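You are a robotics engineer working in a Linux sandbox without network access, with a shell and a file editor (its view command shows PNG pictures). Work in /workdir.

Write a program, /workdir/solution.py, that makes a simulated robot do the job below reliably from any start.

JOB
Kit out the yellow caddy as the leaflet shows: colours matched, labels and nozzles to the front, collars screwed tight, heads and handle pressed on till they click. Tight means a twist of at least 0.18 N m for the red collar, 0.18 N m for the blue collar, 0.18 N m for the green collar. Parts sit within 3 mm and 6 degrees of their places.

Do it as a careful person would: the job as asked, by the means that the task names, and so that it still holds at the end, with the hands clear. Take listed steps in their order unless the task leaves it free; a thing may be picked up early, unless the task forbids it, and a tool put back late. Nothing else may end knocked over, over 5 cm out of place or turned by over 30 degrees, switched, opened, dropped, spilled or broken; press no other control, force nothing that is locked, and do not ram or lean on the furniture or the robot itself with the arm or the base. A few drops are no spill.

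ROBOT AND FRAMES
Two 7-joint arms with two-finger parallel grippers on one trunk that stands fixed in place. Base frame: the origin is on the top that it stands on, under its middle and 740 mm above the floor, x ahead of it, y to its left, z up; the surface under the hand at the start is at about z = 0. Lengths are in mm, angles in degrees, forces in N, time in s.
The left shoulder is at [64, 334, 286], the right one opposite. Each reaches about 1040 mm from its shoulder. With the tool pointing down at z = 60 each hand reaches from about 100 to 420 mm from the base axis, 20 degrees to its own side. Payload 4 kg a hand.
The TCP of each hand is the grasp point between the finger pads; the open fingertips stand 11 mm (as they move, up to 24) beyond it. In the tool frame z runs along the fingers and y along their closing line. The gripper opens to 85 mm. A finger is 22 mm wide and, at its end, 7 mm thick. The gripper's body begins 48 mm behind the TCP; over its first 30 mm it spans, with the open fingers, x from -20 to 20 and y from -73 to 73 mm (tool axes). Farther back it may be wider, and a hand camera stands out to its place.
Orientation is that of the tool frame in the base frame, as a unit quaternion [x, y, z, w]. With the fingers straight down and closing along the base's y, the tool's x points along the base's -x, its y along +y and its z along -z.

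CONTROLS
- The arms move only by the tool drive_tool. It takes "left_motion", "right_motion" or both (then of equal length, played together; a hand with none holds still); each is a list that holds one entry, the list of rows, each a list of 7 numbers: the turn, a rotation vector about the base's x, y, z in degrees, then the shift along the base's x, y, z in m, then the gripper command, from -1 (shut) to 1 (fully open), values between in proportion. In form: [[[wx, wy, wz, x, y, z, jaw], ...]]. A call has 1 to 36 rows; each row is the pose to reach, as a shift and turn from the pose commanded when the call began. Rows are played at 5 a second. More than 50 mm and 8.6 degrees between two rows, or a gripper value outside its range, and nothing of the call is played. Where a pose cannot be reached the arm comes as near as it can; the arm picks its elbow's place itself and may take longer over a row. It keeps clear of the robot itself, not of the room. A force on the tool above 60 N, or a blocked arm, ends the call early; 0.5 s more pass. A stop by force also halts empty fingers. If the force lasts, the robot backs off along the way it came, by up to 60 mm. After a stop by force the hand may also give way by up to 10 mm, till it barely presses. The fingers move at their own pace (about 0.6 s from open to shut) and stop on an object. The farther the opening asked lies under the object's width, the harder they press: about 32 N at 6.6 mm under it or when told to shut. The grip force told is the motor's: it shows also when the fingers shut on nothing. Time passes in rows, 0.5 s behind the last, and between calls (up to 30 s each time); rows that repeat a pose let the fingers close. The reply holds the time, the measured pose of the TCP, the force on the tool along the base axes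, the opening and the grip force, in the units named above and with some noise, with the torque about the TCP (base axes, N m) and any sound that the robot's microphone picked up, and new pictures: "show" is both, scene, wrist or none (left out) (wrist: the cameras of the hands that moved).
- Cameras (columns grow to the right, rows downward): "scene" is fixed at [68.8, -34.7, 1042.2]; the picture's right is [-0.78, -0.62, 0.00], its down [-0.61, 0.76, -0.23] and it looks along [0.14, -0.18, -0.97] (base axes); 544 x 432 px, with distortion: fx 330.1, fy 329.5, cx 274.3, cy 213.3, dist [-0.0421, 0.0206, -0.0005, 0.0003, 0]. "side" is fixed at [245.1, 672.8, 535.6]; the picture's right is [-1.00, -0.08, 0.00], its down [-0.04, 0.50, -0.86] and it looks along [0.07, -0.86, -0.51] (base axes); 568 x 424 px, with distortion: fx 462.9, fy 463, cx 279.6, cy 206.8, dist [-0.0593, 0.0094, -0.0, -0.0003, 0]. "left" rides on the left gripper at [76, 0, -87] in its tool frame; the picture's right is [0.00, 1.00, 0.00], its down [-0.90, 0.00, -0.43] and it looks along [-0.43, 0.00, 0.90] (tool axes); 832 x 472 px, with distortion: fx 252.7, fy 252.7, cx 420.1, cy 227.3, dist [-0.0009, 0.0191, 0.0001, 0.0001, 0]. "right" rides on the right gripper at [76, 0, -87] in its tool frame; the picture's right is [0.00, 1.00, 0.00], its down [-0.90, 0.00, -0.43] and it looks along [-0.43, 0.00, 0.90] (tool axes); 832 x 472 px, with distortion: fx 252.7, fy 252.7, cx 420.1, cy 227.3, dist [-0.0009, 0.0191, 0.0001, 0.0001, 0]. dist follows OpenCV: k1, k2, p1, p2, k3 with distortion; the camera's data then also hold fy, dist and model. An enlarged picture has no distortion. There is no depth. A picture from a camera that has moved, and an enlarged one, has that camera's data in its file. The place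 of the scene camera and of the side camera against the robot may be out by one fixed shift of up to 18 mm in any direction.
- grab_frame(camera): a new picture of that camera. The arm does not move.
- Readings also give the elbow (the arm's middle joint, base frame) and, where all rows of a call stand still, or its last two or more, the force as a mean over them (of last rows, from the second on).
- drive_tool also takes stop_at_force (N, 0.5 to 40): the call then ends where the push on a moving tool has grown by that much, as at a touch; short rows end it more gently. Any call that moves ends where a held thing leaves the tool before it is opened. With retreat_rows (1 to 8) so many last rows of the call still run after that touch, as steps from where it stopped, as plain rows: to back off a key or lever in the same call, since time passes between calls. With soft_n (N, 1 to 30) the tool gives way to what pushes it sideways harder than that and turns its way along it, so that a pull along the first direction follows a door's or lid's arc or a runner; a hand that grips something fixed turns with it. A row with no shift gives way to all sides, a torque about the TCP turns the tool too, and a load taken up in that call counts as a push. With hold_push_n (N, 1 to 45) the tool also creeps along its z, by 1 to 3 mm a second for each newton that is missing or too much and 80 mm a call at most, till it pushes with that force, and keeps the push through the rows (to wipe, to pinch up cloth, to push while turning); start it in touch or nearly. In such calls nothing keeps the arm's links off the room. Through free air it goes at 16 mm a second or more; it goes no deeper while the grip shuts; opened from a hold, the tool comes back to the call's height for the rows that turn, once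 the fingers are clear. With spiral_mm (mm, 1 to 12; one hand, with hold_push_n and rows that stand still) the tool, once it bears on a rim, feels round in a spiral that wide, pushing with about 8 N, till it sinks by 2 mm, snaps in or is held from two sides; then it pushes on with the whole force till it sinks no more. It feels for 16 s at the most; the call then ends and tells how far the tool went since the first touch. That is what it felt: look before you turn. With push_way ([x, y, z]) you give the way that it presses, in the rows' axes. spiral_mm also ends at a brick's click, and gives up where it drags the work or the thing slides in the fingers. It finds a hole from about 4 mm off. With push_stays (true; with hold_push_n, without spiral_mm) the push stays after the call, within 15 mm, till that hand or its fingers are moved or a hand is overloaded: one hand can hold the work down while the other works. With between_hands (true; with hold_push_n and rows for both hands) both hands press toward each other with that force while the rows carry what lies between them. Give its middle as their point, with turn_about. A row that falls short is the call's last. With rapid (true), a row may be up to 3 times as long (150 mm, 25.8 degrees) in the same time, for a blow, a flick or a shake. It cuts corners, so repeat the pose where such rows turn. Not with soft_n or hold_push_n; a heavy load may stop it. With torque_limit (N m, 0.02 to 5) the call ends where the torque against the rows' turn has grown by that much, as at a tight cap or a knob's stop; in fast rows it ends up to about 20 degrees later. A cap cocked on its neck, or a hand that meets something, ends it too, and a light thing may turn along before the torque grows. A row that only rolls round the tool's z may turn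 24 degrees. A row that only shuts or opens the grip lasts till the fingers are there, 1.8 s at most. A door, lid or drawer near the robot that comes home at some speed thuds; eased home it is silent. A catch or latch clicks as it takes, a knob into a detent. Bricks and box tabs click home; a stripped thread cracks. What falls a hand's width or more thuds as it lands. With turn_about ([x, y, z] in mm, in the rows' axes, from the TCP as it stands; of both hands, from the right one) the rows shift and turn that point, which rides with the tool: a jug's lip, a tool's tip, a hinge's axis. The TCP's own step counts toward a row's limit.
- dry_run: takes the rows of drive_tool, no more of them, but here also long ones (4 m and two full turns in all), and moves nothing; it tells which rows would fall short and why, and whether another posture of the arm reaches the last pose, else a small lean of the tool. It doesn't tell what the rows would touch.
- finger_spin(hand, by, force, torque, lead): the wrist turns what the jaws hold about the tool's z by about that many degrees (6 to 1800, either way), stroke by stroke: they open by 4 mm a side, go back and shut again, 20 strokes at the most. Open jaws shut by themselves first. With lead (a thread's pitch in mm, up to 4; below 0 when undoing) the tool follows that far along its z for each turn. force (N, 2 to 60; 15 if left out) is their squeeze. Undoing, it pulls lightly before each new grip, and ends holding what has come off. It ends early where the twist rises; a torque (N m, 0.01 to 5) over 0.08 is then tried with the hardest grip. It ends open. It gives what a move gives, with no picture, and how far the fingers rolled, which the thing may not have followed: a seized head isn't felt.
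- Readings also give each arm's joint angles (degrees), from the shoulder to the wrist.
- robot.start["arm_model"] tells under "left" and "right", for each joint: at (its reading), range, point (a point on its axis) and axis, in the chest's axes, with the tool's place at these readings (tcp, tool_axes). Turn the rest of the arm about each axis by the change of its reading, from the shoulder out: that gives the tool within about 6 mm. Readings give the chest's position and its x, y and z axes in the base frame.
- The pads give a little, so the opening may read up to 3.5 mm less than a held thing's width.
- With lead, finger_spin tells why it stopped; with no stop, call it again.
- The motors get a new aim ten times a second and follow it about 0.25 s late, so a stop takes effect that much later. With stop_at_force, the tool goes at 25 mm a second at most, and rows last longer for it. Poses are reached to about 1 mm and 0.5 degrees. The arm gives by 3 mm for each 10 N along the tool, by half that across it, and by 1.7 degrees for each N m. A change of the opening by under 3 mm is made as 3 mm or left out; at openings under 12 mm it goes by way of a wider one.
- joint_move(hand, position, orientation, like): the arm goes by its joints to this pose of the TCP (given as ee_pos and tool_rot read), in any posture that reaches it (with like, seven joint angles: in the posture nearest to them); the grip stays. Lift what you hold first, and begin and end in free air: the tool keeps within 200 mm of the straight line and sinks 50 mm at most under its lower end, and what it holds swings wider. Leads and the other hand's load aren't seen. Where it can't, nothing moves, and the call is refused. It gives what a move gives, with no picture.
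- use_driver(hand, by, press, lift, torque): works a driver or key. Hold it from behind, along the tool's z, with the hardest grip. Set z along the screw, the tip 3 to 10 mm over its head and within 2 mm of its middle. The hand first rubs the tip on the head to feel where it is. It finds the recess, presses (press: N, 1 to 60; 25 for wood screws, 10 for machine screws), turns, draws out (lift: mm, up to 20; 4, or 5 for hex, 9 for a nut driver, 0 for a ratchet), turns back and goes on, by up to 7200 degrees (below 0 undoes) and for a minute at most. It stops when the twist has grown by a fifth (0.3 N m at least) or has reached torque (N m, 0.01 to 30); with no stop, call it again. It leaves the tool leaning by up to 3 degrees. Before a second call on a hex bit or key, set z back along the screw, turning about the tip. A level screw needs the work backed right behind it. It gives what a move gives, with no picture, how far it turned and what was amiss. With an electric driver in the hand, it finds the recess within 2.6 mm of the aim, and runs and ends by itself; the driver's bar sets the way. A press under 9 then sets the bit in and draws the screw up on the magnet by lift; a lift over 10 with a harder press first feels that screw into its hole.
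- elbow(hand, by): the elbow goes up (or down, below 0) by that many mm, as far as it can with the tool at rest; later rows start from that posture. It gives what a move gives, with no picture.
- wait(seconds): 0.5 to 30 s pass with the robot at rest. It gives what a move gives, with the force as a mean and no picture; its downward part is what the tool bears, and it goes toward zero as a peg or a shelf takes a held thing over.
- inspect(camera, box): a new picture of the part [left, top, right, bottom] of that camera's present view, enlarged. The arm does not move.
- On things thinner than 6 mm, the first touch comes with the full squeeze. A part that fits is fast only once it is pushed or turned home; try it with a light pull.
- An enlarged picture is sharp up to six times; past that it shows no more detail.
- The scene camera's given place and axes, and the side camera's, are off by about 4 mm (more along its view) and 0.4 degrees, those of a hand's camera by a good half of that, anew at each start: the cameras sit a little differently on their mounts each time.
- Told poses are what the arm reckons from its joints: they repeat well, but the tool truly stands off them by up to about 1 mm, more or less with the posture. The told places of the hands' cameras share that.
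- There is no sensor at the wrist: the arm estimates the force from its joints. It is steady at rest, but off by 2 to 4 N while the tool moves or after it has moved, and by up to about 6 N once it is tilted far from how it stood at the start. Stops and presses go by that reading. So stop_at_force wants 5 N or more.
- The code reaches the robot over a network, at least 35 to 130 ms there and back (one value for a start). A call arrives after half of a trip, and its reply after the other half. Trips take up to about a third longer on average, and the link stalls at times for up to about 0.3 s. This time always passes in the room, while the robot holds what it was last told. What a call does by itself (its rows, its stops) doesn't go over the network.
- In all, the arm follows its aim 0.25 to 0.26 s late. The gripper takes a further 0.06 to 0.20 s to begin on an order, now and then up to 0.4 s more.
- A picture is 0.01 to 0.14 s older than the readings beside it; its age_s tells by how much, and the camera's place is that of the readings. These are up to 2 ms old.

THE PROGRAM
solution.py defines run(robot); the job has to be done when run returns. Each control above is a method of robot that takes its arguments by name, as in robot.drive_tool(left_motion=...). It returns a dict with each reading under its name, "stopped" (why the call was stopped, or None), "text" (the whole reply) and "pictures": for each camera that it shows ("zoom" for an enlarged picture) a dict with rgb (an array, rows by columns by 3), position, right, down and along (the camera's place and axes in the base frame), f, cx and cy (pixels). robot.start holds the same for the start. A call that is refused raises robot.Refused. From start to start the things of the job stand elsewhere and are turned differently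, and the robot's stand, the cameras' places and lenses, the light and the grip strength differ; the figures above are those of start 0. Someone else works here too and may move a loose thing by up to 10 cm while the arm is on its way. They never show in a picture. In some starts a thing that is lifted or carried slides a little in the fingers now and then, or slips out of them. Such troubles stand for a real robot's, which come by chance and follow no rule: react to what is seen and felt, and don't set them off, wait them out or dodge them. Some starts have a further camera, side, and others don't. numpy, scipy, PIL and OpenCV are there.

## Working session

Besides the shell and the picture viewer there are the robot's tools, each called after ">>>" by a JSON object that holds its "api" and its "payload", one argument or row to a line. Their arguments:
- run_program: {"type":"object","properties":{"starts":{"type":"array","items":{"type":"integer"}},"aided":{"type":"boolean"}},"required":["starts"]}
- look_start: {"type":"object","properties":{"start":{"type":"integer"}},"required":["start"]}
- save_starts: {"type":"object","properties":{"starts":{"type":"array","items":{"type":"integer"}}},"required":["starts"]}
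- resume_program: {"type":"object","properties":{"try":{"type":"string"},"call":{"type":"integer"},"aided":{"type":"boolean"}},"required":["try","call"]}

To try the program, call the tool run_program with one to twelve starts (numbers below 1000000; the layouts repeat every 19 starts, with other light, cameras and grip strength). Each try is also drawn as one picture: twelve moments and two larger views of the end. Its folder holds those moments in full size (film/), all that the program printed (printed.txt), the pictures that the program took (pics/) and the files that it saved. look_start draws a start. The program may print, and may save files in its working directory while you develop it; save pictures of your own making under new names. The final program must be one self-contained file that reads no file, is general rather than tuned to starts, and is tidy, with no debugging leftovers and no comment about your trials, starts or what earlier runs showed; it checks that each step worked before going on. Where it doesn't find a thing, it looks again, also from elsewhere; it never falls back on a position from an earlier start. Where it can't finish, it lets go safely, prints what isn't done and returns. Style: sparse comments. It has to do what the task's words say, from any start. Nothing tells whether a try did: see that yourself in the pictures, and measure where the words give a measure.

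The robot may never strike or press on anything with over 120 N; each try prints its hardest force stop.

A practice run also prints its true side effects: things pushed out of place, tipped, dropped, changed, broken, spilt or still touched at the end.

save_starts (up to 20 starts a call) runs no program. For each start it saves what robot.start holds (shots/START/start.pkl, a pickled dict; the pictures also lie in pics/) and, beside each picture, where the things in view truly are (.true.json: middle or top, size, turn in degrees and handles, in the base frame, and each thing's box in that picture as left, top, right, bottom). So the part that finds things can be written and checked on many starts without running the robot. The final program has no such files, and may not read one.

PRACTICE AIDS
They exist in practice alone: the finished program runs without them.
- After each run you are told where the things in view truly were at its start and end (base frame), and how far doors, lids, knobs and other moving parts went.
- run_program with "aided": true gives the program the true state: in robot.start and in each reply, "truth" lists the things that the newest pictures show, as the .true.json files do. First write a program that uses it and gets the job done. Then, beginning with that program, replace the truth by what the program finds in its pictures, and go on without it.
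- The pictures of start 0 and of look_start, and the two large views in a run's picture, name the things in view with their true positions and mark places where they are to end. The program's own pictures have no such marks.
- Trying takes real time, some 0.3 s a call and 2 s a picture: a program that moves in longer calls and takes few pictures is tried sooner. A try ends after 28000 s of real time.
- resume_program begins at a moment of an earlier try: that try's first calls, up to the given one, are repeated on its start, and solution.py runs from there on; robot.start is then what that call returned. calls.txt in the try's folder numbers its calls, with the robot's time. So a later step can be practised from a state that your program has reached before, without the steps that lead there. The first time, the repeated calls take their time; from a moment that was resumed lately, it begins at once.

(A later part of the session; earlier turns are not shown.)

```bash
cd /workdir && cat src/00_head.py src/10_mesh.py src/15_parts.py
```

```text
"""Kits out the cleaning caddy: bottles, dip tubes, collars, heads, brush, pumice block, handle.

Lengths are in mm and angles in degrees. A pose is a 4 x 4 matrix in the base frame.
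"""
import itertools

import cv2
import numpy as np
from scipy import ndimage
from scipy.spatial.transform import Rotation

EX, EY, EZ = np.eye(3)
COLOURS = ("red", "blue", "green")


class Trouble(Exception):
    """A step did not work."""


# ---------------------------------------------------------------- poses

def wrap(angle, period=360.0):
    return (angle + period / 2) % period - period / 2


def unit(v):
    return v / np.maximum(np.linalg.norm(v, axis=-1, keepdims=True), 1e-9)


def shift(x=0.0, y=0.0, z=0.0):
    pose = np.eye(4)
    pose[:3, 3] = x, y, z
    return pose


def turn(axis, angle=1.0):
    pose = np.eye(4)
    pose[:3, :3] = cv2.Rodrigues(np.radians(np.asarray(axis, float) * angle))[0]
    return pose


def inverse(pose):
    return np.linalg.inv(pose)


def apply(pose, points):
    return np.asarray(points, float) @ pose[:3, :3].T + pose[:3, 3]


def nudged(pose, step):
    """Shifts by step[:3] and turns about the pose's own origin by step[3:], in outer axes."""
    out = pose.copy()
    out[:3, :3] = turn(step[3:])[:3, :3] @ pose[:3, :3]
    out[:3, 3] += step[:3]
    return out


def difference(a, b):
    """The step that nudges a into b."""
    spin = Rotation.from_matrix(b[:3, :3] @ a[:3, :3].T).as_rotvec(degrees=True)
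    return np.r_[b[:3, 3] - a[:3, 3], spin]


def gap(a, b):
    step = difference(a, b)
    return np.linalg.norm(step[:3]), np.linalg.norm(step[3:])


def heading(v):
    return np.degrees(np.arctan2(v[1], v[0]))


def lean(v):
    return np.degrees(np.arccos(np.clip(v[2], -1, 1)))


def upright(x, y, z=0.0, yaw=0.0):
    return shift(x, y, z) @ turn(EZ, yaw)


def pointing_down(x, y, z, yaw, tilt=0.0):
    """A tool pose with its camera toward yaw; tilt swings the fingers toward the camera's side."""
    return upright(x, y, z, yaw) @ turn(EX, 180) @ turn(EY, tilt)


# ---------------------------------------------------------------- shapes

def ring(hx, hy, r, z, n=6):
    """A rounded rectangle at height z."""
    a = (np.arange(4 * n) + 0.5) * np.pi / (2 * n)
    c, s = np.cos(a), np.sin(a)
    reach = r / np.sqrt(c[0]) if n > 1 else r / c[0]
    return np.c_[np.sign(c) * (hx - r) + reach * c, np.sign(s) * (hy - r) + reach * s, np.full(4 * n, z)]


def lathe(*profile, n=6):
    return np.array([ring(r, r, r, z, n) for r, z in profile])


def capped(rings):
    rings = np.asarray(rings, float)
    ends = [r.mean(0) + 0.01 * (r - r.mean(0)) for r in (rings[0], rings[-1])]
    return np.array([ends[0], *rings, ends[1]])


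def block(hx, hy, z0, z1, r=0.1, n=1):
    return capped([ring(hx, hy, r, z0, n), ring(hx, hy, r, z1, n)])


def slab(outline, half):
    """An outline in the y-z plane, drawn out along x."""
    y, z = np.transpose(outline).astype(float)
    if np.sum(y * np.roll(z, -1) - z * np.roll(y, -1)) < 0:
        y, z = y[::-1], z[::-1]
    return capped([np.c_[np.full(len(y), x), y, z] for x in (-half, half)])


class Mesh:
    """Surfaces lofted through stacks of rings, with the edges that a camera can see on them."""

    def __init__(self, *lofts, lines=()):
        quads, ends, sides = [], [], []
        for rings in lofts:
            after = np.roll(rings, -1, 1)
            faces = np.stack([rings[:-1], after[:-1], after[1:], rings[1:]], 2)
            number = sum(map(len, quads)) + np.arange(faces[..., 0, 0].size).reshape(faces.shape[:2])
            padded = np.vstack([number[:1], number, number[-1:]])
            quads.append(faces.reshape(-1, 4, 3))
            ends += [np.stack([rings, after], 2), np.stack([rings[:-1], rings[1:]], 2)]
            sides += [np.stack([padded[:-1], padded[1:]], 2), np.stack([np.roll(number, 1, 1), number], 2)]
        self.quads = np.vstack(quads)
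        self.ends = np.vstack([e.reshape(-1, 2, 3) for e in ends])
        self.sides = np.vstack([s.reshape(-1, 2) for s in sides])
        cross = np.cross(self.quads[:, 2] - self.quads[:, 0], self.quads[:, 3] - self.quads[:, 1])
        self.normals, self.areas = unit(cross), np.linalg.norm(cross, axis=1) / 2
        self.sharp = np.einsum("ij,ij->i", *self.normals[self.sides.T]) < 0.62
        for z in lines:
            self.sharp |= np.abs(self.ends[:, :, 2] - z).max(1) < 0.01
        self.corners = self.quads.reshape(-1, 3)
        self.low, self.high = self.corners.min(0), self.corners.max(0)
        self.middle = (self.low + self.high) / 2
        self.radius = np.linalg.norm(self.corners - self.middle, axis=1).max()

    def hides(self, eye, points, slack=1.0):
        """Which of the points lie behind this mesh, seen from eye (all in the mesh's frame)."""
        quads = self.quads - eye
        depth = np.einsum("ij,ij->i", self.normals, quads[:, 0])
        front = (depth < 0) & (self.areas > 0.3)
        quads, rays = quads[front], points - eye
        walls = unit(np.cross(quads, np.roll(quads, -1, 1))).astype(np.float32)
        ways = unit(rays).astype(np.float32)
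        inside = np.ones((len(points), len(quads)), bool)
        for k in range(4):
            inside &= ways @ walls[:, k].T <= 1e-7
        i, j = np.nonzero(inside)
        hit = depth[front][j] / np.minimum(np.einsum("ij,ij->i", ways[i], self.normals[front][j]), -1e-6)
        hidden = np.zeros(len(points), bool)
        hidden[i[hit < np.linalg.norm(rays[i], axis=1) - slack]] = True
        return hidden

    def marks(self, eye, spacing):
        """Edge numbers and fractions of points along the outlines and creases that face eye."""
        front = (np.einsum("ij,ij->i", self.normals, self.quads[:, 0] - eye) < 0)[self.sides]
        shown = np.nonzero((front[:, 0] != front[:, 1]) | (self.sharp & front.any(1)))[0]
        run = np.r_[0, np.cumsum(np.linalg.norm(np.diff(self.ends[shown], axis=1)[:, 0], axis=1))]
        along = np.arange(spacing / 2, run[-1], spacing)
        k = np.searchsorted(run, along) - 1
        return shown[k], (along - run[k]) / (run[k + 1] - run[k])

    def edges(self, eye, spacing):
        number, part = self.marks(eye, spacing)
        a, b = self.ends[number, 0], self.ends[number, 1]
        points = a + part[:, None] * (b - a)
        seen = ~self.hides(eye, points)
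        return points[seen], unit(b - a)[seen]


# ---------------------------------------------------------------- the parts

PITCH, FRONT_ROW, BACK_ROW, FLOOR = 92.0, -37.0, 41.0, 12.0
RACK_PITCH, RACK_TOP = 64.0, 8.0


def pocket(x, y, hx, hy, r, top, rim, n=3):
    rings = [ring(hx - inset, hy - inset, max(r - inset, 0.5), z, n)
             for inset, z in ((0, 8), (0, top), (rim, top), (4.1, top - 5), (4.1, FLOOR))]
    return capped(rings)[1:] + [x, y, 0]


class Kind:
    """What is known of a sort of part.

    solids: rounded boxes (x, y, z0, z1, half x, half y, corner radius) that stand for it in clearance checks.
    tinted: tells the points of its surface that bear its colour.
    grips: (point, closing axis, width, depths of the fingertips past the point, cost).
    rests: the ways in which it can stand or lie, as turns of its frame.
    turns: the number of turns about its z that leave it looking the same.
    """

    def __init__(self, mesh, solids, tinted=None, grips=(), rests=(), turns=1):
        self.mesh, self.solids, self.grips, self.turns = mesh, np.array(solids, float), grips, turns
        self.round = turns > 4
        self.rests = [shift(z=-apply(r, mesh.corners)[:, 2].min()) @ r for r in (np.eye(4), *rests)]
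        count = 4000
        face = np.searchsorted(np.cumsum(mesh.areas), (np.arange(count) + 0.5) / count * mesh.areas.sum())
        u, v = (np.arange(count)[:, None] * [0.7548777, 0.5698403] % 1).T[:, :, None]
        a, b, c, d = mesh.quads[face].transpose(1, 0, 2)
        points = (1 - v) * (a + u * (b - a)) + v * (d + u * (c - d))
        chosen = np.nonzero(tinted(points, mesh.normals[face]))[0] if tinted else np.arange(count)
        chosen = chosen[np.linspace(0, len(chosen) - 1, 200).astype(int)]
        self.spots, self.spot_normals = points[chosen], mesh.normals[face[chosen]]
        pool, hull = np.vstack([mesh.corners, points]), [mesh.middle]
        far = np.full(len(pool), np.inf)
        for _ in range(50):
            far = np.minimum(far, np.linalg.norm(pool - hull[-1], axis=1))
            hull.append(pool[far.argmax()])
        self.hull = np.array(hull)


CADDY = Kind(
    Mesh(block(135, 75, 0, 7.7, 2, 2),
         *[pocket(k * PITCH, FRONT_ROW, 31.8, 31.8, 7.5, 44, 1.3) for k in (-1, 0, 1)],
         pocket(-PITCH, BACK_ROW, 24.5, 24.5, 24.5, 46, 1.5, 6),
         pocket(0, BACK_ROW, 15.2, 11.2, 4.5, 57, 1.7),
         pocket(PITCH, BACK_ROW, 32.5, 18.2, 6, 46, 1.3)),
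    [(0, 0, 0, 8, 135, 75, 0), (0, FRONT_ROW, 0, 44, 124, 32, 7), (-PITCH, BACK_ROW, 0, 46, 25, 25, 25),
     (0, BACK_ROW, 0, 57, 15, 11, 4), (PITCH, BACK_ROW, 0, 46, 33, 18, 5)],
    lambda p, n: n[:, 2] > -0.5)

RACK = Kind(
    Mesh(block(94.8, 129.8, 0, RACK_TOP, 1.5, 2),
         *[lathe((13.3, RACK_TOP), (13.3, 137.5), (10.5, 137.5)) + [k * RACK_PITCH, 45, 0] for k in (-1, 0, 1)]),
    [(0, 0, -8, RACK_TOP, 95, 130, 0), (30, 108, 0, 45, 15, 11, 2),
     *[(k * RACK_PITCH, 45, 0, 137.5, 13.4, 13.4, 13.4) for k in (-1, 0, 1)],
     *[(k * RACK_PITCH, -20, 0, top, r, r, r) for k in (-1, 0, 1) for top, r in ((35, 10), (55, 6))]],
    lambda p, n: n[:, 2] > 0.5)

BOTTLE = Kind(
    Mesh(capped([*[ring(26.9, 26.9, 8.6, z) for z in (1.5, 88.3, 96.5, 101.5)],
                 *lathe((13.3, 122), (13, 140), (11, 140), (11, 90))]), lines=(88.3, 96.5)),
    [(0, 0, 0, 103, 27, 27, 8), (0, 0, 0, 113, 20, 20, 12), (0, 0, 0, 140, 14, 14, 14)],
    lambda p, n: (np.abs(p[:, 2] - 92.4) < 4) & (np.abs(p[:, :2]).max(1) > 20),
    [((0, 0, 100), EX, 54, (24, 17), 0), ((0, 0, 100), EY, 54, (24, 17), 0),
     *[((0, 0, 133), turn(EZ, a)[:3, 0], 27.5, (10, 6), 60) for a in range(0, 180, 30)]],
    [turn(EZ, -a) @ turn(EX, 90) @ turn(EZ, a) for a in (0, 90, 180, 270)])
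BOTTLE.rests[0] = np.eye(4)

TUBE = Kind(
    Mesh(capped(lathe((2.8, -128), (2.8, -32), (9.5, -22), (9.5, 0), (13, 0), (13, 3), (6, 3), (6, 28.5), (4.7, 30), n=4))),
    [(0, 0, -128, 0, 3, 3, 3), (0, 0, -26, 0, 10, 10, 10), (0, 0, 0, 3, 13, 13, 13), (0, 0, 0, 30, 6, 6, 6)],
    None, [((0, 0, 18), EX, 12, (13, 9, 5), 0)], [turn(EX, 85.5)], 24)

COLLAR = Kind(
    Mesh(lathe((7, 21.3), (7, 18.5), (14.5, 18.5), (14.5, 0), (17.8, 0), (17.8, 21.3), (7, 21.3))),
    [(0, 0, 0, 21, 18, 18, 18)],
    lambda p, n: (np.hypot(p[:, 0], p[:, 1]) > 15) | (np.abs(n[:, 2]) > 0.5),
    [((0, 0, 11), EX, 36, (9, 6.5, 4), 0)], [turn(EX, 180), turn(EX, 90)], 24)

HEAD = Kind(
    Mesh(slab([(19.6, 14), (26.3, 22.2), (18, 37.4), (0.2, 42.5), (-34.7, 39), (-34.7, 22.2), (-11.3, 14)], 11.5),
         lathe((7, 8), (7, 0), (10.4, 0), (10.4, 14), n=4),
         slab([(-46.1, 23.9), (-46.1, 37.4), (-34.8, 37.4), (-34.8, 23.9)], 7.6),
         slab([(-23.3, 18), (-26.2, -0.4), (-33, 1.8), (-33.3, 21.7)], 5.5),
         slab([(-26.2, -0.4), (-41.7, -18.6), (-44.1, -15.9), (-33, 1.8)], 5.5)),
    [(0, -4, 14, 42, 12, 31, 1), (0, 0, 0, 14, 10.4, 10.4, 10.4), (0, -40, 23, 38, 8, 6.5, 1),
     (0, -29, 0, 20, 5.5, 5, 1), (0, -37, -19, 0, 5.5, 7, 1)],
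    lambda p, n: (p[:, 1] > -34.75) & ((p[:, 1] > -20) | (p[:, 2] > 22)),
    [((0, -1, 28), EX, 24, (15, 10), 0), ((0, -10, 26), EY, 73, (9, 5, 1), 0), ((0, 0, 21), EZ, 42.5, (9, 5), 40)],
    [turn(EY, 90), turn(EY, -90), turn(EX, 174.3)])

BRUSH = Kind(
    Mesh(capped(lathe((18.4, 0), (18.4, 22.5), (18.8, 22.6), (18.8, 30.8), (7.4, 38.4), (9.8, 110.4), (6, 117.8), n=5))),
    [(0, 0, 0, 34, 19, 19, 19), (0, 0, 0, 118, 9.3, 9.3, 9.3)],
    lambda p, n: p[:, 2] > 23, [((0, 0, 100), EX, 18.3, (18, 7), 0)], [turn(EX, 90), turn(EX, 96.4)], 24)

PUMICE = Kind(
    Mesh(capped([ring(27.4 - e, 12.8 - e, 4 - e, z, 2) for e, z in ((2, 0), (0, 2.5), (0, 72.3), (2, 75))])),
    [(0, 0, 0, 75, 27.5, 13, 3)],
    None, [((0, 0, 60), EX, 55, (18, 8, 4), 0), ((0, 0, 60), EY, 26, (18,), 0)],
    [turn(EX, 90), turn(EY, 90)], 2)

HANDLE = Kind(
    Mesh(block(10.6, 6, 0, 212.8, 1, 1),
         capped([ring(9.7 - e, 10.6 - e, 7 - e, x, 3) for x, e in ((-49.5, 3), (-46, 0), (46, 0), (49.5, 3))]
                )[..., [2, 0, 1]] + [0, 0, 223.4]),
    [(0, 0, 0, 215, 11, 7, 1), (0, 0, 212, 234, 50, 10, 3)],
    None, [((0, 0, 223), EY, 20, (17,), 0), ((0, 0, 170), EX, 22, (5,), 40)], [turn(EX, 89)], 2)


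class Thing:
    def __init__(self, name, kind, colour):
        self.name, self.kind, self.colour = name, kind, colour
        self.pose = None

    @property
    def middle(self):
        return apply(self.pose, self.kind.mesh.middle)


# ---------------------------------------------------------------- the gripper

LENS = shift(76, 0, -87) @ turn(EY, -25.5) @ turn(EZ, 90)
WIDEST = 85.0


def fingertip(width):
    """How far the fingertips stand beyond the TCP."""
    return np.sqrt(57.15 ** 2 - (width / 2 - 5) ** 2) - 32.2


def knuckles(width):
    """The (y, z) ends of a finger's inner and outer link."""
    half, tip = width / 2, fingertip(width)
    return np.array([[(12.7, -76), (half + 7.8, tip - 44)], [(55 + width / 11, -63 - width / 3.5), (half + 25, tip - 50)]])


def finger_pads(width):
    tip = fingertip(width)
    outline = [(-11, tip - 37.5), (11, tip - 37.5), (11, tip - 3), (8, tip), (-8, tip), (-11, tip - 3)]
    return [apply(turn(EZ, 90), slab(outline, 3.75)) + [0, side * (width / 2 + 3.75), 0] for side in (-1, 1)]


def gripper_outline(width):
    """Corner points of convex pieces that cover the gripper as its own camera sees it."""
    half, tip = width / 2, fingertip(width)
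    square = np.array([(-1, -1), (-1, 1), (1, 1), (1, -1)])
    sections = [(9, [(half + 7, tip - 5), (half + 14.5, tip - 5), (half + 14.5, tip - 44), (half + 7, tip - 44)]),
                (14, [(half + 5, tip - 36), (half + 16, tip - 36), (half + 30, tip - 46), (half + 5, tip - 60)]),
                (15, [(0, -47), (24, -47), (44, -80), (0, -110)])]
    sections += [(x, (link[:, None] + 6 * square).reshape(-1, 2)) for x, link in zip((20, 16), knuckles(width))]
    return [np.array([(x, side * y, z) for y, z in outline for x in (-hx, hx)])
            for hx, outline in sections for side in (-1, 1)] + [p.reshape(-1, 3) for p in finger_pads(width)]


def gripper_balls(width):
    """Balls (x, y, z, radius) that fill the gripper and the wrist; the first 24 are the pads."""
    half, tip = width / 2, fingertip(width)
    finger = [(x, half + 3.8, tip - z, 3.8) for x in (-7.2, 0, 7.2) for z in (3.8, 13, 23, 33)]
    finger += [(x, half + 9, tip - z, 5) for x in (-3.5, 3.5) for z in (11, 22, 33)]
    inner, outer = knuckles(width)
    finger += [(x, *(inner[0] + t * (inner[1] - inner[0])), 7) for x in (-12, 0, 12) for t in (0.5, 0.75, 1)]
    finger += [(x, *(outer[0] + t * (outer[1] - outer[0])), 8) for x in (-7, 7) for t in (0, 0.33, 0.67, 1)]
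    finger += [(0, 9, -61, 14), (0, 24, -80, 20), (56, 30, -153, 22), (-45, 7, -93, 16), (-45, 7, -109, 16)]
    balls = [(x, side * y, z, r) for x, y, z, r in finger for side in (-1, 1)]
    balls += [(82, 0, -99, 22), (54, 0, -114, 10), (56, 0, -153, 22)]
    return np.array(balls + [(0, 0, -z, 41) for z in (128, 165, 200, 235, 270)] + [(0, 0, -310, 55)])
```

```bash
cd /workdir && cat src/20_arm.py src/30_view.py dev/shape.py dev/tru.py dev/kin.py dev/xlib.py
```

```text
# ---------------------------------------------------------------- kinematics

class Linkage:
    """One arm's joints, taken from the robot's own model."""

    def __init__(self, model, chest):
        back, points, axes = chest, [], []
        for point, axis, angle in zip(np.array(model["point"]), np.array(model["axis"]), model["at"]):
            points.append(apply(back, point))
            axes.append(back[:3, :3] @ axis)
            back = back @ shift(*point) @ turn(axis, -angle) @ shift(*-point)
        tool = shift(*model["tcp"])
        tool[:3, :3] = Rotation.from_matrix(np.transpose(model["tool_axes"])).as_matrix()
        self.points, self.axes, self.tool = np.array(points), unit(np.array(axes)), back @ tool
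        self.low, self.high = np.transpose(model["range"])
        self.signs = np.sign(self.axes.sum(1))
        self.shoulder = np.r_[points[0][:2], points[1][2]]
        self.lengths = np.diff([points[1][2], points[3][2], points[5][2], self.tool[2, 3]])

    def forward(self, joints):
        """The tool's pose, and each joint's point and axis."""
        pose, points, axes = np.eye(4), [], []
        for point, axis, angle in zip(self.points, self.axes, joints):
            points.append(pose[:3, :3] @ point + pose[:3, 3])
            axes.append(pose[:3, :3] @ axis)
            step = turn(axis, angle)
            step[:3, 3] = point - step[:3, :3] @ point
            pose = pose @ step
        return pose @ self.tool, np.array(points), np.array(axes)

    def follow(self, joints, pose):
        """The joints that reach a nearby pose with the least motion."""
        for _ in range(2):
            tool, points, axes = self.forward(joints)
            step = difference(tool, pose)
            jacobian = np.c_[np.cross(axes, tool[:3, 3] - points) / 1000, axes].T
            error = np.r_[step[:3] / 1000, np.radians(step[3:])]
            joints = joints + np.degrees(jacobian.T @ np.linalg.solve(jacobian @ jacobian.T + 1e-5 * np.eye(6), error))
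        return joints


# ---------------------------------------------------------------- pictures

class View:
    """An undistorted picture with its camera's pose."""

    def __init__(self, picture, mount=np.eye(4)):
        self.f, self.centre = picture["f"], np.array([picture["cx"], picture["cy"]])
        rgb = np.ascontiguousarray(picture["rgb"])
        if picture.get("dist") is not None:
            lens = np.array([[self.f, 0, self.centre[0]], [0, self.f, self.centre[1]], [0, 0, 1]])
            true_lens = lens.copy()
            true_lens[1, 1] = picture.get("fy", self.f)
            rgb = cv2.undistort(rgb, true_lens, np.asarray(picture["dist"], float), None, lens)
        self.rgb = rgb
        self.size = np.array(rgb.shape[1::-1])
        self.told = shift(*picture["position"])
        axes = np.transpose([picture["right"], picture["down"], picture["along"]])
        self.told[:3, :3] = Rotation.from_matrix(axes).as_matrix()
        self.pose = self.told @ mount
        self.screens = []
        self.masks = {}
        self.tones = np.log(cv2.GaussianBlur(rgb.astype(np.float32), (0, 0), 0.8) + 20)

    @property
    def eye(self):
        return self.pose[:3, 3]

    def project(self, points):
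        local = (points - self.eye) @ self.pose[:3, :3]
        return self.centre + self.f * local[..., :2] / np.maximum(local[..., 2:], 1e-3)

    def rays(self, pixels):
        flat = (np.asarray(pixels, float) - self.centre) / self.f
        return unit(flat @ self.pose[:3, :2].T + self.pose[:3, 2])

    def on_plane(self, pixels, z):
        rays = self.rays(pixels)
        return self.eye + rays * (z - self.eye[2]) / np.minimum(rays[..., 2:], -1e-3)

    def framed(self, points, border=3):
        pixels = self.project(points)
        return ((pixels > border) & (pixels < self.size - 1 - border)).all(-1)

    def shows(self, points, screens=()):
        """Which points are in the picture and not behind the gripper or the given (mesh, pose) pairs."""
        seen = self.framed(points)
        for mesh, pose in [*self.screens, *screens]:
            back = inverse(pose)
            eye, local = apply(back, self.eye), apply(back, points)
            rays = local - eye
            part = np.clip(rays @ (mesh.middle - eye) / np.einsum("ij,ij->i", rays, rays), 0, 1)
            near = seen & (np.linalg.norm(eye + part[:, None] * rays - mesh.middle, axis=1) < mesh.radius)
            if near.any():
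                seen[near] = ~mesh.hides(eye, local[near])
        return seen


def sample(image, pixels):
    """Bilinear look-up for an (n, m, 2) array of pixels."""
    pixels = np.clip(pixels, -10, 5000).astype(np.float32)
    return np.concatenate([cv2.remap(image, pixels[k:k + 20000], None, cv2.INTER_LINEAR, borderMode=cv2.BORDER_REPLICATE)
                           for k in range(0, len(pixels), 20000)])


class Probes:
    """Short search lines across a model's edges in one picture."""

    def __init__(self, view, points, ways, reach):
        pixels = view.project(points)
        along = view.project(points + 0.1 * ways) - pixels
        self.scale = np.median(view.f / np.abs((points - view.eye) @ view.pose[:3, 2]))
        along = unit(along)
        across = along[:, ::-1] * [1, -1]
        self.points = points
        self.slope = np.stack([np.einsum("ij,ij->i", view.project(points + 0.1 * e) - pixels, across) * 10
                               for e in np.eye(3)], 1)
        self.half = int(np.clip(reach * self.scale, 4, 70)) + 2
        line = pixels[:, None] + np.arange(-self.half - 1, self.half + 2)[:, None] * across[:, None]
        tones = sum(sample(view.tones, line + k * along[:, None]) for k in (-3, -1.5, 0, 1.5, 3)) / 5
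        steep = np.linalg.norm(tones[:, 2:] - tones[:, :-2], axis=2) / 2
        before, here, after = steep[:, :-2], steep[:, 1:-1], steep[:, 2:]
        peak = (here > before) & (here >= after)
        self.offsets = np.arange(1 - self.half, self.half) + peak * (after - before) / np.maximum(
            2 * (2 * here - before - after), 1e-9)
        self.strength = peak * here ** 2 / (here ** 2 + 0.03 ** 2) * np.sqrt(here / (steep.max(1, keepdims=True) + 1e-9))

    def pull(self, moved, width):
        """For probes whose edges have moved so many pixels: the way to the picture's edge, and its weight."""
        miss = self.offsets - moved[:, None]
        weight = self.strength * np.exp(-0.5 * (miss / max(width * self.scale, 0.8)) ** 2)
        best = np.arange(len(miss)), weight.argmax(1)
        return miss[best], weight[best]

    def jacobian(self, origin):
        return np.c_[self.slope, np.radians(np.cross(self.points - origin, self.slope))]
import pickle,glob
for f in sorted(glob.glob('/workdir/src/*.py'))+['/workdir/dev/tru.py']: exec(compile(open(f).read(),f,'exec'))
np.set_printoptions(precision=2,suppress=True,linewidth=150)
def load(path,mount=np.zeros(6)): return View(pickle.load(open(path+'.pkl','rb'))[0],nudged(np.eye(4),mount))
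def draw(v,items,g=0.6):
    im=(255*(v.rgb[:,:,::-1]/255.)**g).astype(np.uint8).copy()
    for mesh,pose in items:
        p,w=mesh.edges(apply(inverse(pose),v.eye),max(0.5,4*np.linalg.norm(apply(pose,mesh.middle)-v.eye)/v.f))
        for u in v.project(apply(pose,p)):
            if abs(u).max()<3000: cv2.circle(im,tuple(int(round(a*16)) for a in u),12,(255,0,255),-1,cv2.LINE_AA,4)
    return im
def sheet(ims,cols=2,out='/tmp/a.png',sc=1):
    ims=[cv2.resize(i,(int(832*sc),int(474*sc)),interpolation=cv2.INTER_AREA) for i in ims]
    while len(ims)%cols: ims.append(ims[0]*0)
    cv2.imwrite(out,np.vstack([np.hstack(ims[i:i+cols]) for i in range(0,len(ims),cols)]))
def shapefit(jobs,P,free,mount,fitmount=False,widths=(2,1.5,1,0.7,0.5,0.4,0.3),prior=3.):
    """jobs: list of (views, make(P)->(mesh,pose))"""
    P=dict(P); mount=np.array(mount,float)
    for wd in widths:
        rows=[]
        for views,make in jobs:
            mesh,pose=make(P); alts=[make({**P,k:P[k]+0.05}) for k in free]
            for v in views:
                v.pose=v.told@nudged(np.eye(4),mount) if not hasattr(v,'fixed') else v.pose
                eye=apply(inverse(pose),v.eye); n,t=mesh.marks(eye,max(0.7,mesh.radius/60))
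                pts=lambda m:m.ends[n,0]+t[:,None]*(m.ends[n,1]-m.ends[n,0])
                ok=~mesh.hides(eye,pts(mesh))&v.shows(apply(pose,pts(mesh)))
                if ok.sum()<5: continue
                n,t=n[ok],t[ok]; X=apply(pose,pts(mesh))
                pr=Probes(v,X,unit(mesh.ends[n,1]-mesh.ends[n,0])@pose[:3,:3].T,3*wd)
                J=np.stack([np.einsum('ij,ij->i',apply(po,pts(m))-X,pr.slope)/0.05 for m,po in alts],1)
                Jc=-pr.jacobian(v.eye); Jc=np.c_[Jc[:,:3]@v.told[:3,:3],Jc[:,3:]@v.told[:3,:3]]*fitmount*(not hasattr(v,'fixed'))
                rows.append((pr,np.c_[J,Jc]))
        d=np.zeros(len(free)+6); L=np.r_[np.full(len(free),1/prior**2),np.full(3,1/4.),np.full(3,1/0.06)]*10
        for it in range(8):
            H=np.diag(L); g=-L*(d+np.r_[np.zeros(len(free)),mount*fitmount]); sc=[]
            for pr,J in rows:
                r,w=pr.pull(J@d,wd); H=H+J.T@(J*w[:,None]); g=g+J.T@(w*r); sc.append((w.mean(),np.sqrt((w*r*r).sum()/w.sum())))
            d+=np.linalg.solve(H,g)
        for k,x in zip(free,d): P[k]+=x
        mount+=d[-6:]
    print('score',np.array(sc).T,'mount',mount); print({k:round(float(P[k]),2) for k in free})
    return P,mount
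def rect(v,pose,xr,yr,s=8,g=0.6,step=10):
    xs=np.arange(xr[0],xr[1],1/s); ys=np.arange(yr[1],yr[0],-1/s); X,Y=np.meshgrid(xs,ys)
    im=sample(v.rgb,v.project(apply(pose,np.dstack([X,Y,0*X]))))[:,:,::-1].astype(float)
    im=(255*np.clip(im/np.percentile(im,99.5),0,1)**g).astype(np.uint8).copy()
    for x in range(-(-xr[0]//step)*step,xr[1],step):
        cv2.putText(im,str(x),(int((x-xr[0])*s)-8,12),0,0.4,(255,0,255),1)
        for y in range(-(-yr[0]//step)*step,yr[1],step):
            cv2.drawMarker(im,(int((x-xr[0])*s),int((yr[1]-y)*s)),(255,0,255),0,5)
            cv2.putText(im,str(y),(0,int((yr[1]-y)*s)+4),0,0.4,(255,0,255),1)
    return im
def row(ims):
    H=max(i.shape[0] for i in ims); return np.hstack([cv2.copyMakeBorder(i,0,H-i.shape[0],0,4,0) for i in ims])
def col(ims):
    W=max(i.shape[1] for i in ims); return np.vstack([cv2.copyMakeBorder(i,0,4,0,W-i.shape[1],0) for i in ims])
def toolpose(r,h):
    T=shift(*r[h+'_ee_pos']); T[:3,:3]=Rotation.from_quat(r[h+'_tool_rot']).as_matrix(); return T
def truepose(t):
    n=t['name']; c=np.array(t['centre']); z0=t['foot_top_z'][0]
    K={'caddy':CADDY,'bottle':BOTTLE,'tube':TUBE,'collar':COLLAR,'head':HEAD,'brush':BRUSH,'block':PUMICE,'handle':HANDLE}.get(n.split()[-1])
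    if K is None or not any(w in n for w in('cleaning','sprayer','dip','collar','trigger','scrub','pumice','caddy handle')): return None
    R=turn(EZ,t['yaw'])
    if K is HEAD and t['tilt']<10: R=R@turn(EX,3.7 if t['tilt']==3 else 0)
    colour={CADDY:'yellow',BRUSH:'orange',PUMICE:'speckled',TUBE:'white',HANDLE:'dark'}.get(K) or n.replace('-',' ').split()[0]
    P=shift(*c)@R@shift(*-K.mesh.middle)
    if t['tilt']==0: P[2,3]=z0-(K.mesh.low[2] if K is not BOTTLE else 0)
    th=Thing(n,K,colour); th.pose=P; th.tilt=t['tilt']; return th
def truethings(s):
    import sys; sys.path.insert(0,'/workdir/tools'); import dump,os; os.chdir('/workdir')
    return [x for x in map(truepose,dump.truth(s%19)) if x]
def rot(axis, deg):
    return Rot.from_rotvec(np.asarray(axis, float) * np.radians(deg)).as_matrix()
EX,EY,EZ=np.eye(3)
def wrap(a): return (a+180.)%360-180
def dn(yaw,tilt=0.): return rot(EZ,yaw)@np.diag([1.,-1,-1])@rot(EY,tilt)
def ik(h,p,R,q3=0.):
    sg=-1 if h=='left' else 1
    S=np.array([60,-330*sg,285.9]); L1,L2,L3=420.8,314.3,309.5
    W=np.asarray(p)-L3*R[:,2]-S
    c=(W@W-L1*L1-L2*L2)/(2*L1*L2)
    if abs(c)>1: return None
    q4=np.arccos(c); v=rot(EZ,q3)@[L2*np.sin(q4),0,L1+L2*c]
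    m=np.hypot(v[0],v[2])
    if abs(W[2])>m: return None
    q2=np.arccos(W[2]/m)-np.arctan2(v[0],v[2])
    u=rot(EY,np.degrees(q2))@v
    q1=np.arctan2(W[1],W[0])-np.arctan2(u[1],u[0])
    q1,q2,q4=np.degrees([q1,q2,q4])
    M=(rot(EZ,q1)@rot(EY,q2)@rot(EZ,q3)@rot(EY,q4)).T@R@np.diag([-1.,-1,1])
    q5,q6,q7=Rot.from_matrix(M).as_euler('ZYZ',degrees=True)
    return wrap(np.array([sg*q1,q2,-sg*q3,q4,-sg*q5,q6,-sg*q7]))
def jm(s,h,p,R,q3=0.):
    q=ik(h,p,R,q3)
    try:
        s.last=s.r.joint_move(hand=h,position=[float(v) for v in p],orientation=Rot.from_matrix(R).as_quat().tolist(),like=q.tolist())
    except s.r.Refused as e: print('REFUSED',p,q.round(),e); return
    s.say(h)
X.jm=jm
def mv(s,h,p=None,R=None,**kw):
    r=s.go(h,p,None if R is None else Rot.from_matrix(R),**kw)
    if 0: print('   q',s.last[h+'_joint angles'],'planar',np.round(ik(h,s.pose(h)[0],R)), 'rerr',(s.pose(h)[1]*Rot.from_matrix(R).inv()).as_rotvec(degrees=True).round(2))
    return r
X.mv=mv
def T(x,name):
    return [t for t in x.last.get('truth',[]) if name in t['name']]
def tr(x,*names):
    r=x.r.grab_frame(camera='side')
    for t in r['truth']:
        if any(n in t['name'] for n in names): print('    TRUE',t['name'],t['centre'],t['yaw'],t['tilt'],t['foot_top_z'])
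    return r['truth']
def frame(t): return lambda p: rot(EZ,t['yaw'])@np.array(p,float)+[*t['centre'][:2],0]
import numpy as np, pickle, cv2
from scipy.spatial.transform import Rotation as Rot
def down(yaw=0.0):
    return Rot.from_euler('z',yaw,degrees=True)*Rot.from_quat([0,1,0,0])
class X:
    def __init__(s,robot):
        s.r=robot; s.last=robot.start; s.jaw={h:np.clip(s.last[h+'_width']/42.5-1,-1,1) for h in('left','right')}; s.n=0
    def pose(s,h): return np.array(s.last[h+'_ee_pos'],float),Rot.from_quat(s.last[h+'_tool_rot'])
    def go(s,h,p=None,R=None,w=None,step=45,astep=8,hold=0,**kw):
        p0,R0=s.pose(h); p=p0 if p is None else np.array(p,float); R=R0 if R is None else R
        if w is not None: s.jaw[h]=float(np.clip(w/42.5-1,-1,1))
        rv=(R*R0.inv()).as_rotvec(degrees=True); d=p-p0
        n=int(max(1,np.ceil(np.linalg.norm(d)/step),np.ceil(np.linalg.norm(rv)/astep)))
        n=min(n,36-hold)
        rows=[[*(rv*(i+1)/n),*(d*(i+1)/n/1000),s.jaw[h]] for i in range(n)]
        rows+= [rows[-1]]*hold
        rows=[[float(v) for v in r] for r in rows]
        s.last=s.r.drive_tool(**{h+'_motion':[rows]},**kw); s.say(h); return s.last
    def say(s,h):
        L=s.last
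        extra=[l for l in L['text'].split('\n') if not l.startswith(("left_","right_","chest","clock")) and "joints allow" not in l]
        print('t%.1f'%L['clock'],h,L[h+'_ee_pos'],'F',L[h+'_force'],'T',L[h+'_torque'],'w',L[h+'_width'],L[h+'_gripper_force'],[e[:400].replace('the force on the tool changed by as much as was asked; the commanded pose now lies on the row','FORCE') for e in extra])
    def snap(s,cam,name,box=None):
        r=s.r.inspect(camera=cam,box=box) if box else s.r.grab_frame(camera=cam)
        p=r['pictures']['zoom' if box else cam]
        pickle.dump((p,r.get('truth'),{k:v for k,v in s.last.items() if k.startswith(('left_','right_'))}),open(name+'.pkl','wb')); cv2.imwrite(name+'.png',p['rgb'][:,:,::-1]); return r
    def look(s,h,campos,target,up=(0,0,1)):
        a=np.array(target,float)-campos; a/=np.linalg.norm(a)
        dn=np.array(up,float); dn=dn-a*(dn@a); dn/=np.linalg.norm(dn); rt=np.cross(dn,a)
        C=np.array([[0,1,0],[-.9028,0,-.4301],[-.4301,0,.9028]]).T
        R=Rot.from_matrix(np.array([rt,dn,a]).T@C.T)
        return s.go(h,np.array(campos)-R.apply([76,0,-87]),R)
    def zoom(s,h,name,P,rad):
        p,R=s.pose(h); c=p+R.apply([76,0,-87]); v=R.inv().apply(np.array(P)-c)
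        z=v@[-.4301,0,.9028]; u=420+252.7*v[1]/z; w=227+252.7*(v@[-.9028,0,-.4301])/z; r=252.7*rad/z
        box=[max(0,u-r*1.76),max(0,w-r),min(832,u+r*1.76),min(472,w+r)]
        if z>0 and box[2]-box[0]>20 and box[3]-box[1]>20: return s.snap(h,name,[int(b) for b in box])
```

View /workdir/start0/pics/000_scene.png

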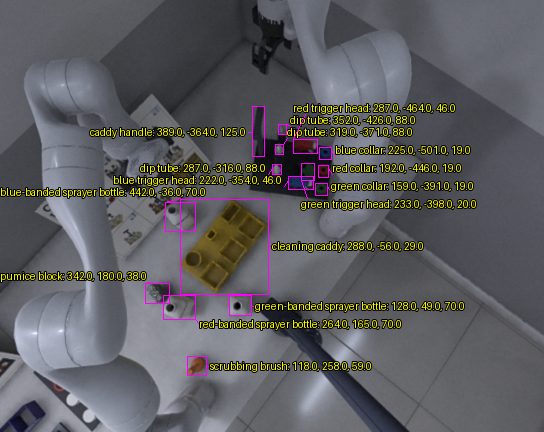

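View /workdir/start0/pics/000_side.png

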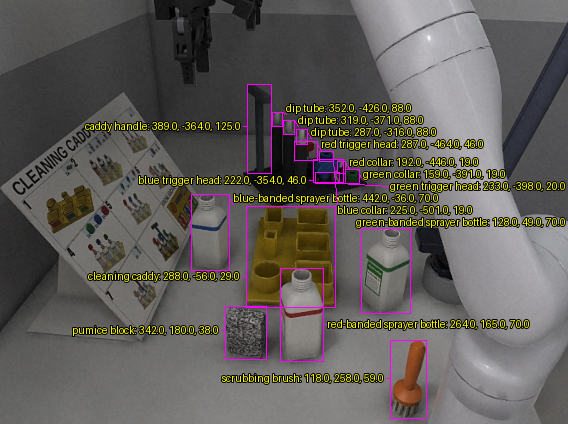

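```bash
cd /workdir && cat tools/*.py && PYTHONPATH=tools python3 tools/tab.py; ls runs/009_start2 runs/006_start10 runs/007_start10 runs/008_start10 runs/005_start0 runs/003_start0; ls shots/0 shots/0/pics; python3 -c "import cv2,scipy,numpy,sys;print(cv2.__version__,scipy.__version__,numpy.__version__,sys.version)"; pip list 2>/dev/null
```

```text
import json,glob,pickle,sys
def truth(s):
    d={}
    for f in glob.glob(f'shots/{s}/pics/*.true.json'):
        for t in json.load(open(f))['things']:
            d[(t['name'],tuple(t['centre']))]=t
    return sorted(d.values(),key=lambda t:t['name'].split()[-1]+t['name'])
if __name__=='__main__':
  for s in sys.argv[1:]:
    st=pickle.load(open(f'shots/{s}/start.pkl','rb'))
    print('==',s,list(st['pictures']),st['left_ee_pos'],st['right_ee_pos'],st['chest position'],st['pictures']['scene']['position'])
    for t in truth(s):
        print('  %-28s'%t['name'],[int(x) for x in t['centre']],[int(x) for x in t['size']],int(t['yaw']),t['tilt'],[int(x) for x in t['foot_top_z']], {k:v for k,v in t.items() if k not in ('name','centre','size','yaw','tilt','foot_top_z','box')} or '')
import cv2,numpy as np,sys,os
# mont.py dir cols scale names...
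d,cols,sc=sys.argv[1],int(sys.argv[2]),float(sys.argv[3]); ims=[]
g=float(os.environ.get('G',0.6)); fl=int(os.environ.get('FL',1))
for n in sys.argv[4:]:
    im=cv2.imread(os.path.join(d,n if n.endswith('.png') or n.endswith('.jpg') else n+'.png'))
    if fl: im=im[::-1,::-1]
    im=(255*(im/255.)**g).astype(np.uint8)
    im=cv2.resize(im,None,fx=sc,fy=sc,interpolation=cv2.INTER_AREA)
    cv2.putText(im,os.path.basename(n).split('.')[0],(4,16),0,0.5,(0,255,255),1); ims.append(im)
H=max(i.shape[0] for i in ims);W=max(i.shape[1] for i in ims)
ims=[cv2.copyMakeBorder(i,0,H-i.shape[0],0,W-i.shape[1],0) for i in ims]
while len(ims)%cols: ims.append(ims[0]*0)
cv2.imwrite(os.environ.get('O','/tmp/a.png'),np.vstack([np.hstack(ims[i:i+cols]) for i in range(0,len(ims),cols)]))
from dump import *
import numpy as np
for s in range(19):
    st=pickle.load(open(f'shots/{s}/start.pkl','rb'))
    T=truth(s); g=lambda n:[t for t in T if n in t['name']]
    f=lambda t:'(%d,%d,%d%s)'%(t['centre'][0],t['centre'][1],t['yaw'],' T%d'%t['tilt'] if t['tilt'] else '')
    print(s,'side' in st['pictures'],'caddy',*map(f,g('cleaning')),'bot',*map(f,g('bottle')),'pum',*map(f,g('pum')),'br',*map(f,g('brush')),'hdl',*map(f,g('handle')))
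    h=g('handle')[0]; a=np.radians(h['yaw']); R=np.array([[np.cos(a),np.sin(a)],[-np.sin(a),np.cos(a)]])
    def r(t):
        p=R@(np.array(t['centre'][:2])-h['centre'][:2]); return '%s(%d,%d,%d%s)'%(t['name'][0],round(p[0]),round(p[1]),(t['yaw']-h['yaw']+180)%360-180,' T%d'%t['tilt'] if t['tilt'] else '')
    print('     col',*map(r,g('collar')),'head',*map(r,g('head')),'tube',*map(r,g('tube')))
0 True caddy (288,-56,-88) bot (442,-36,81) (128,49,128) (264,165,107) pum (342,180,169) br (118,258,175) hdl (389,-364,-59)
     col b(33,-211,0) g(-95,-211,0) r(-31,-211,0) head b(-95,-138,0 T3) g(-51,-151,-45 T90) r(33,-139,0 T3) tube d(-94,-63,0) d(-30,-64,0) d(34,-64,0)
1 True caddy (324,146,-84) bot (469,68,-30) (467,257,-135) (169,123,115) pum (150,361,-65) br (406,413,-27) hdl (435,-210,-99)
     col b(35,-211,0) g(-109,-226,75) r(-38,-230,72) head b(-93,-139,0 T3) g(-29,-139,0 T3) r(35,-139,0 T3) tube d(-93,-64,0) d(-29,-63,0) d(34,-63,0)
2 True caddy (321,-85,-86) bot (164,-16,-44) (254,169,32) (351,121,143) pum (420,303,159) br (362,227,-166) hdl (408,-432,-108)
     col b(53,-232,-147 T7) g(-95,-225,-121) r(-21,-230,-45) head b(-94,-139,0 T3) g(-30,-138,0 T3) r(34,-138,0 T3) tube d(-93,-63,0) d(-30,-62,0) d(34,-63,0)
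3 True caddy (317,-81,-88) bot (156,260,56) (457,18,-56) (394,154,65) pum (292,160,125) br (443,241,144) hdl (388,-397,-94)
     col b(34,-211,0) g(-95,-211,0) r(-29,-232,-34) head b(-95,-139,0 T3) g(-30,-138,0 T3) r(34,-139,0 T3) tube d(-94,-63,0) d(-31,-63,0) d(34,-64,0)
4 True caddy (305,132,-91) bot (464,306,-25) (278,505,27) (476,421,-69) pum (165,238,83) br (307,355,-49) hdl (414,-186,-77)
     col b(35,-210,0) g(-93,-212,0) r(-38,-222,167) head b(-94,-139,0 T3) g(-30,-139,0 T3) r(35,-138,0 T3) tube d(-94,-64,0) d(-30,-63,0) d(35,-62,0)
5 True caddy (236,173,90) bot (33,175,-33) (389,297,158) (412,503,39) pum (223,417,-105) br (290,455,170) hdl (450,-149,-84)
     col b(36,-211,0) g(-111,-214,-100) r(-28,-211,0) head b(-93,-139,0 T3) g(-29,-139,0 T3) r(35,-138,0 T3) tube d(-93,-64,0) d(-30,-63,0) d(35,-63,0)
6 True caddy (239,-14,5) bot (367,151,24) (449,365,126) (311,277,-64) pum (245,150,-117) br (87,164,-174) hdl (388,-273,-85)
     col b(36,-210,0) g(-93,-211,0) r(-28,-210,0) head b(-92,-138,0 T3) g(-29,-138,0 T3) r(35,-138,0 T3) tube d(-93,-63,0) d(-30,-63,0) d(35,-62,0)
7 True caddy (227,53,-86) bot (224,284,-19) (45,178,111) (363,159,-84) pum (171,417,151) br (404,441,-125) hdl (405,-257,-83)
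     col b(35,-211,0) g(-93,-211,0) r(-29,-211,0) head b(-94,-139,0 T3) g(-29,-138,0 T3) r(34,-138,0 T3) tube d(-93,-63,0) d(-30,-63,0) d(35,-63,0)
8 True caddy (335,8,177) bot (392,320,168) (200,294,114) (301,282,42) pum (247,178,18) br (112,102,155) hdl (427,-317,-95)
     col b(33,-212,0) g(-96,-210,0) r(-32,-212,0) head b(-95,-138,0 T3) g(-31,-138,0 T3) r(33,-140,0 T3) tube d(-95,-63,0) d(-31,-63,0) d(34,-63,0)
9 True caddy (305,120,-90) bot (396,333,135) (303,426,149) (175,319,-30) pum (421,227,-87) br (438,497,-73) hdl (354,-163,-92)
     col b(37,-226,162) g(-94,-211,0) r(-30,-211,0) head b(-93,-138,0 T3) g(-30,-138,0 T3) r(35,-138,0 T3) tube d(-94,-63,0) d(-30,-63,0) d(34,-63,0)
10 True caddy (321,29,-92) bot (415,219,-178) (211,248,110) (321,232,59) pum (148,59,-9) br (406,446,33) hdl (398,-341,-106)
     col b(34,-211,0) g(-93,-211,0) r(-30,-210,0) head b(-94,-138,0 T3) g(-30,-139,0 T3) r(34,-138,0 T3) tube d(-93,-62,0) d(-30,-63,0) d(35,-63,0)
11 True caddy (305,111,-83) bot (446,312,-102) (451,70,-108) (499,492,-126) pum (281,325,5) br (255,426,112) hdl (419,-219,-98)
     col b(33,-211,0) g(-95,-210,0) r(-31,-210,0) head b(-95,-138,0 T3) g(-31,-139,0 T3) r(34,-139,0 T3) tube d(-94,-63,0) d(-30,-63,0) d(34,-63,0)
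12 True caddy (293,158,-86) bot (82,202,-176) (303,361,116) (119,435,-73) pum (389,417,-54) br (419,280,-65) hdl (350,-203,-104)
     col b(34,-211,0) g(-94,-211,0) r(-30,-211,0) head b(-93,-139,0 T3) g(-29,-139,0 T3) r(35,-139,0 T3) tube d(-93,-63,0) d(-30,-63,0) d(34,-64,0)
13 True caddy (251,10,-90) bot (456,294,85) (402,10,147) (134,195,-94) pum (223,323,-179) br (222,233,52) hdl (399,-329,-105)
     col b(51,-214,-5) g(-96,-211,0) r(-31,-211,0) head b(-94,-138,0 T3) g(-31,-139,-1 T3) r(33,-139,0 T3) tube d(-94,-62,0) d(-31,-63,0) d(34,-63,0)
14 True caddy (305,20,-90) bot (413,414,62) (137,50,-165) (444,14,68) pum (348,237,4) br (199,256,51) hdl (380,-354,-105)
     col b(37,-222,59) g(-96,-210,0) r(-32,-210,0) head b(-95,-138,0 T3) g(-31,-139,0 T3) r(33,-139,0 T3) tube d(-95,-63,0) d(-31,-63,0) d(34,-63,0)
15 True caddy (292,-52,-91) bot (425,309,12) (421,176,-155) (422,-13,-110) pum (133,-97,-120) br (205,254,97) hdl (446,-402,-93)
     col b(32,-212,0) g(-96,-210,0) r(-30,-229,113) head b(-124,-142,-180 T107) g(-32,-139,0 T3) r(32,-138,0 T3) tube d(-95,-62,0) d(-31,-63,0) d(33,-63,0)
16 True caddy (265,-53,-86) bot (331,186,117) (458,-182,-61) (108,149,169) pum (428,-9,-97) br (167,281,105) hdl (403,-452,-101)
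     col b(33,-211,0) g(-96,-210,0) r(-32,-210,0) head b(-94,-138,0 T3) g(-31,-138,0 T3) r(43,-152,-48 T90) tube d(-94,-62,0) d(-31,-62,0) d(34,-63,0)
17 True caddy (288,58,-92) bot (439,191,10) (253,445,103) (370,307,-85) pum (138,115,-102) br (426,-5,-21) hdl (374,-312,-114)
     col b(36,-211,0) g(-92,-212,0) r(-28,-210,0) head b(-92,-140,0 T3) g(-29,-139,0 T3) r(35,-139,0 T3) tube d(-93,-63,0) d(-29,-63,0) d(34,-62,0)
18 True caddy (283,-27,-87) bot (412,122,-77) (443,-57,-85) (170,216,-93) pum (310,255,-146) br (188,357,59) hdl (403,-319,-87)
     col b(35,-229,92) g(-95,-210,0) r(-31,-211,0) head b(-95,-138,0 T3) g(-31,-139,0 T3) r(33,-139,0 T3) tube d(-94,-62,0) d(-30,-62,0) d(33,-63,0)
runs/003_start0:
B0.pkl
B0.png
B1.pkl
B1.png
B2.pkl
B2.png
C0.pkl
C0.png
C1.pkl
C1.png
L.pkl
L.png
L00.pkl
L00.png
L01.pkl
L01.png
L02.pkl
L02.png
L10.pkl
L10.png
L11.pkl
L11.png
L12.pkl
L12.png
L20.pkl
L20.png
L21.pkl
L21.png
L22.pkl
L22.png
T0.pkl
T0.png
T1.pkl
T1.png
T2.pkl
T2.png
T3.pkl
T3.png
T4.pkl
T4.png
T5.pkl
T5.png
calls.txt
film
film.png
pics
printed.txt
solution.py

runs/005_start0:
B0.pkl
B0.png
B1.pkl
B1.png
B2.pkl
B2.png
C0.pkl
C0.png
C1.pkl
C1.png
C2.pkl
C2.png
C3.pkl
C3.png
G0.pkl
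G0.png
G1.pkl
G1.png
G2.pkl
G2.png
H0.pkl
H0.png
H1.pkl
H1.png
H2.pkl
H2.png
H3.pkl
H3.png
H4.pkl
H4.png
J0.pkl
J0.png
J1.pkl
J1.png
J2.pkl
J2.png
J3.pkl
J3.png
J4.pkl
J4.png
K0.pkl
K0.png
K1.pkl
K1.png
K2.pkl
K2.png
K3.pkl
K3.png
K4.pkl
K4.png
N0.pkl
N0.png
N1.pkl
N1.png
N2.pkl
N2.png
N3.pkl
N3.png
N4.pkl
N4.png
O0.pkl
O0.png
O1.pkl
O1.png
O2.pkl
O2.png
O3.pkl
O3.png
O4.pkl
O4.png
P0.pkl
P0.png
P1.pkl
P1.png
P2.pkl
P2.png
R0.pkl
R0.png
R1.pkl
R1.png
R2.pkl
R2.png
T0.pkl
T0.png
T1.pkl
T1.png
T2.pkl
T2.png
T3.pkl
T3.png
T4.pkl
T4.png
U0.pkl
U0.png
U1.pkl
U1.png
U2.pkl
U2.png
U3.pkl
U3.png
U4.pkl
U4.png
calls.txt
film
film.png
pics
printed.txt
solution.py

runs/006_start10:
blueheld.pkl
blueheld.png
blueover.pkl
blueover.png
calls.txt
film
film.png
greenheld.pkl
greenheld.png
greenover.pkl
greenover.png
pics
printed.txt
redheld.pkl
redheld.png
redover.pkl
redover.png
solution.py
tube-92.pkl
tube-92.png
tube0.pkl
tube0.png
tube92.pkl
tube92.png
tubeo-92.pkl
tubeo-92.png
tubeo0.pkl
tubeo0.png
tubeo92.pkl
tubeo92.png
tubez-92.pkl
tubez-92.png
tubez0.pkl
tubez0.png
tubez92.pkl
tubez92.png

runs/007_start10:
bluedone.pkl
bluedone.png
blueon.pkl
blueon.png
blueover.pkl
blueover.png
calls.txt
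film
film.png
greendone.pkl
greendone.png
greenon.pkl
greenon.png
greenover.pkl
greenover.png
pics
printed.txt
reddone.pkl
reddone.png
redon.pkl
redon.png
redover.pkl
redover.png
solution.py

runs/008_start10:
bluedone.pkl
bluedone.png
blueover.pkl
blueover.png
calls.txt
end.pkl
end.png
film
film.png
greendone.pkl
greendone.png
greenover.pkl
greenover.png
handle.pkl
handle.png
handle2.pkl
handle2.png
pics
printed.txt
reddone.pkl
reddone.png
redover.pkl
redover.png
solution.py
wall0.pkl
wall0.png
wall1.pkl
wall1.png

runs/009_start2:
L0_0.pkl
L0_0.png
L0_1.pkl
L0_1.png
L0_2.pkl
L0_2.png
L0_w.pkl
L0_w.png
L1_0.pkl
L1_0.png
L1_1.pkl
L1_1.png
L1_2.pkl
L1_2.png
L1_w.pkl
L1_w.png
L2_0.pkl
L2_0.png
L2_1.pkl
L2_1.png
L2_2.pkl
L2_2.png
L2_w.pkl
L2_w.png
L3_0.pkl
L3_0.png
L3_1.pkl
L3_1.png
L3_2.pkl
L3_2.png
L3_w.pkl
L3_w.png
L4_0.pkl
L4_0.png
L4_1.pkl
L4_1.png
L4_2.pkl
L4_2.png
L4_w.pkl
L4_w.png
R0_0.pkl
R0_0.png
R0_1.pkl
R0_1.png
R0_2.pkl
R0_2.png
R0_w.pkl
R0_w.png
R1_0.pkl
R1_0.png
R1_1.pkl
R1_1.png
R1_2.pkl
R1_2.png
R1_w.pkl
R1_w.png
calls.txt
film
film.png
pics
printed.txt
solution.py
shots/0:
pics
start.pkl

shots/0/pics:
000_left.json
000_left.png
000_left.true.json
000_right.json
000_right.png
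000_right.true.json
000_scene.json
000_scene.png
000_scene.true.json
000_side.json
000_side.png
000_side.true.json
4.12.0 1.16.1 2.3.5 3.13.15 (main, Aug  5 2026, 12:25:43) [GCC 15.3.0]
```

```bash
cd /workdir && FL=0 python3 tools/mont.py runs/009_start15 2 1 R0_w R1_w L0_w L1_w L2_w L3_w L4_w R1_2
```

```text
(no output)
```

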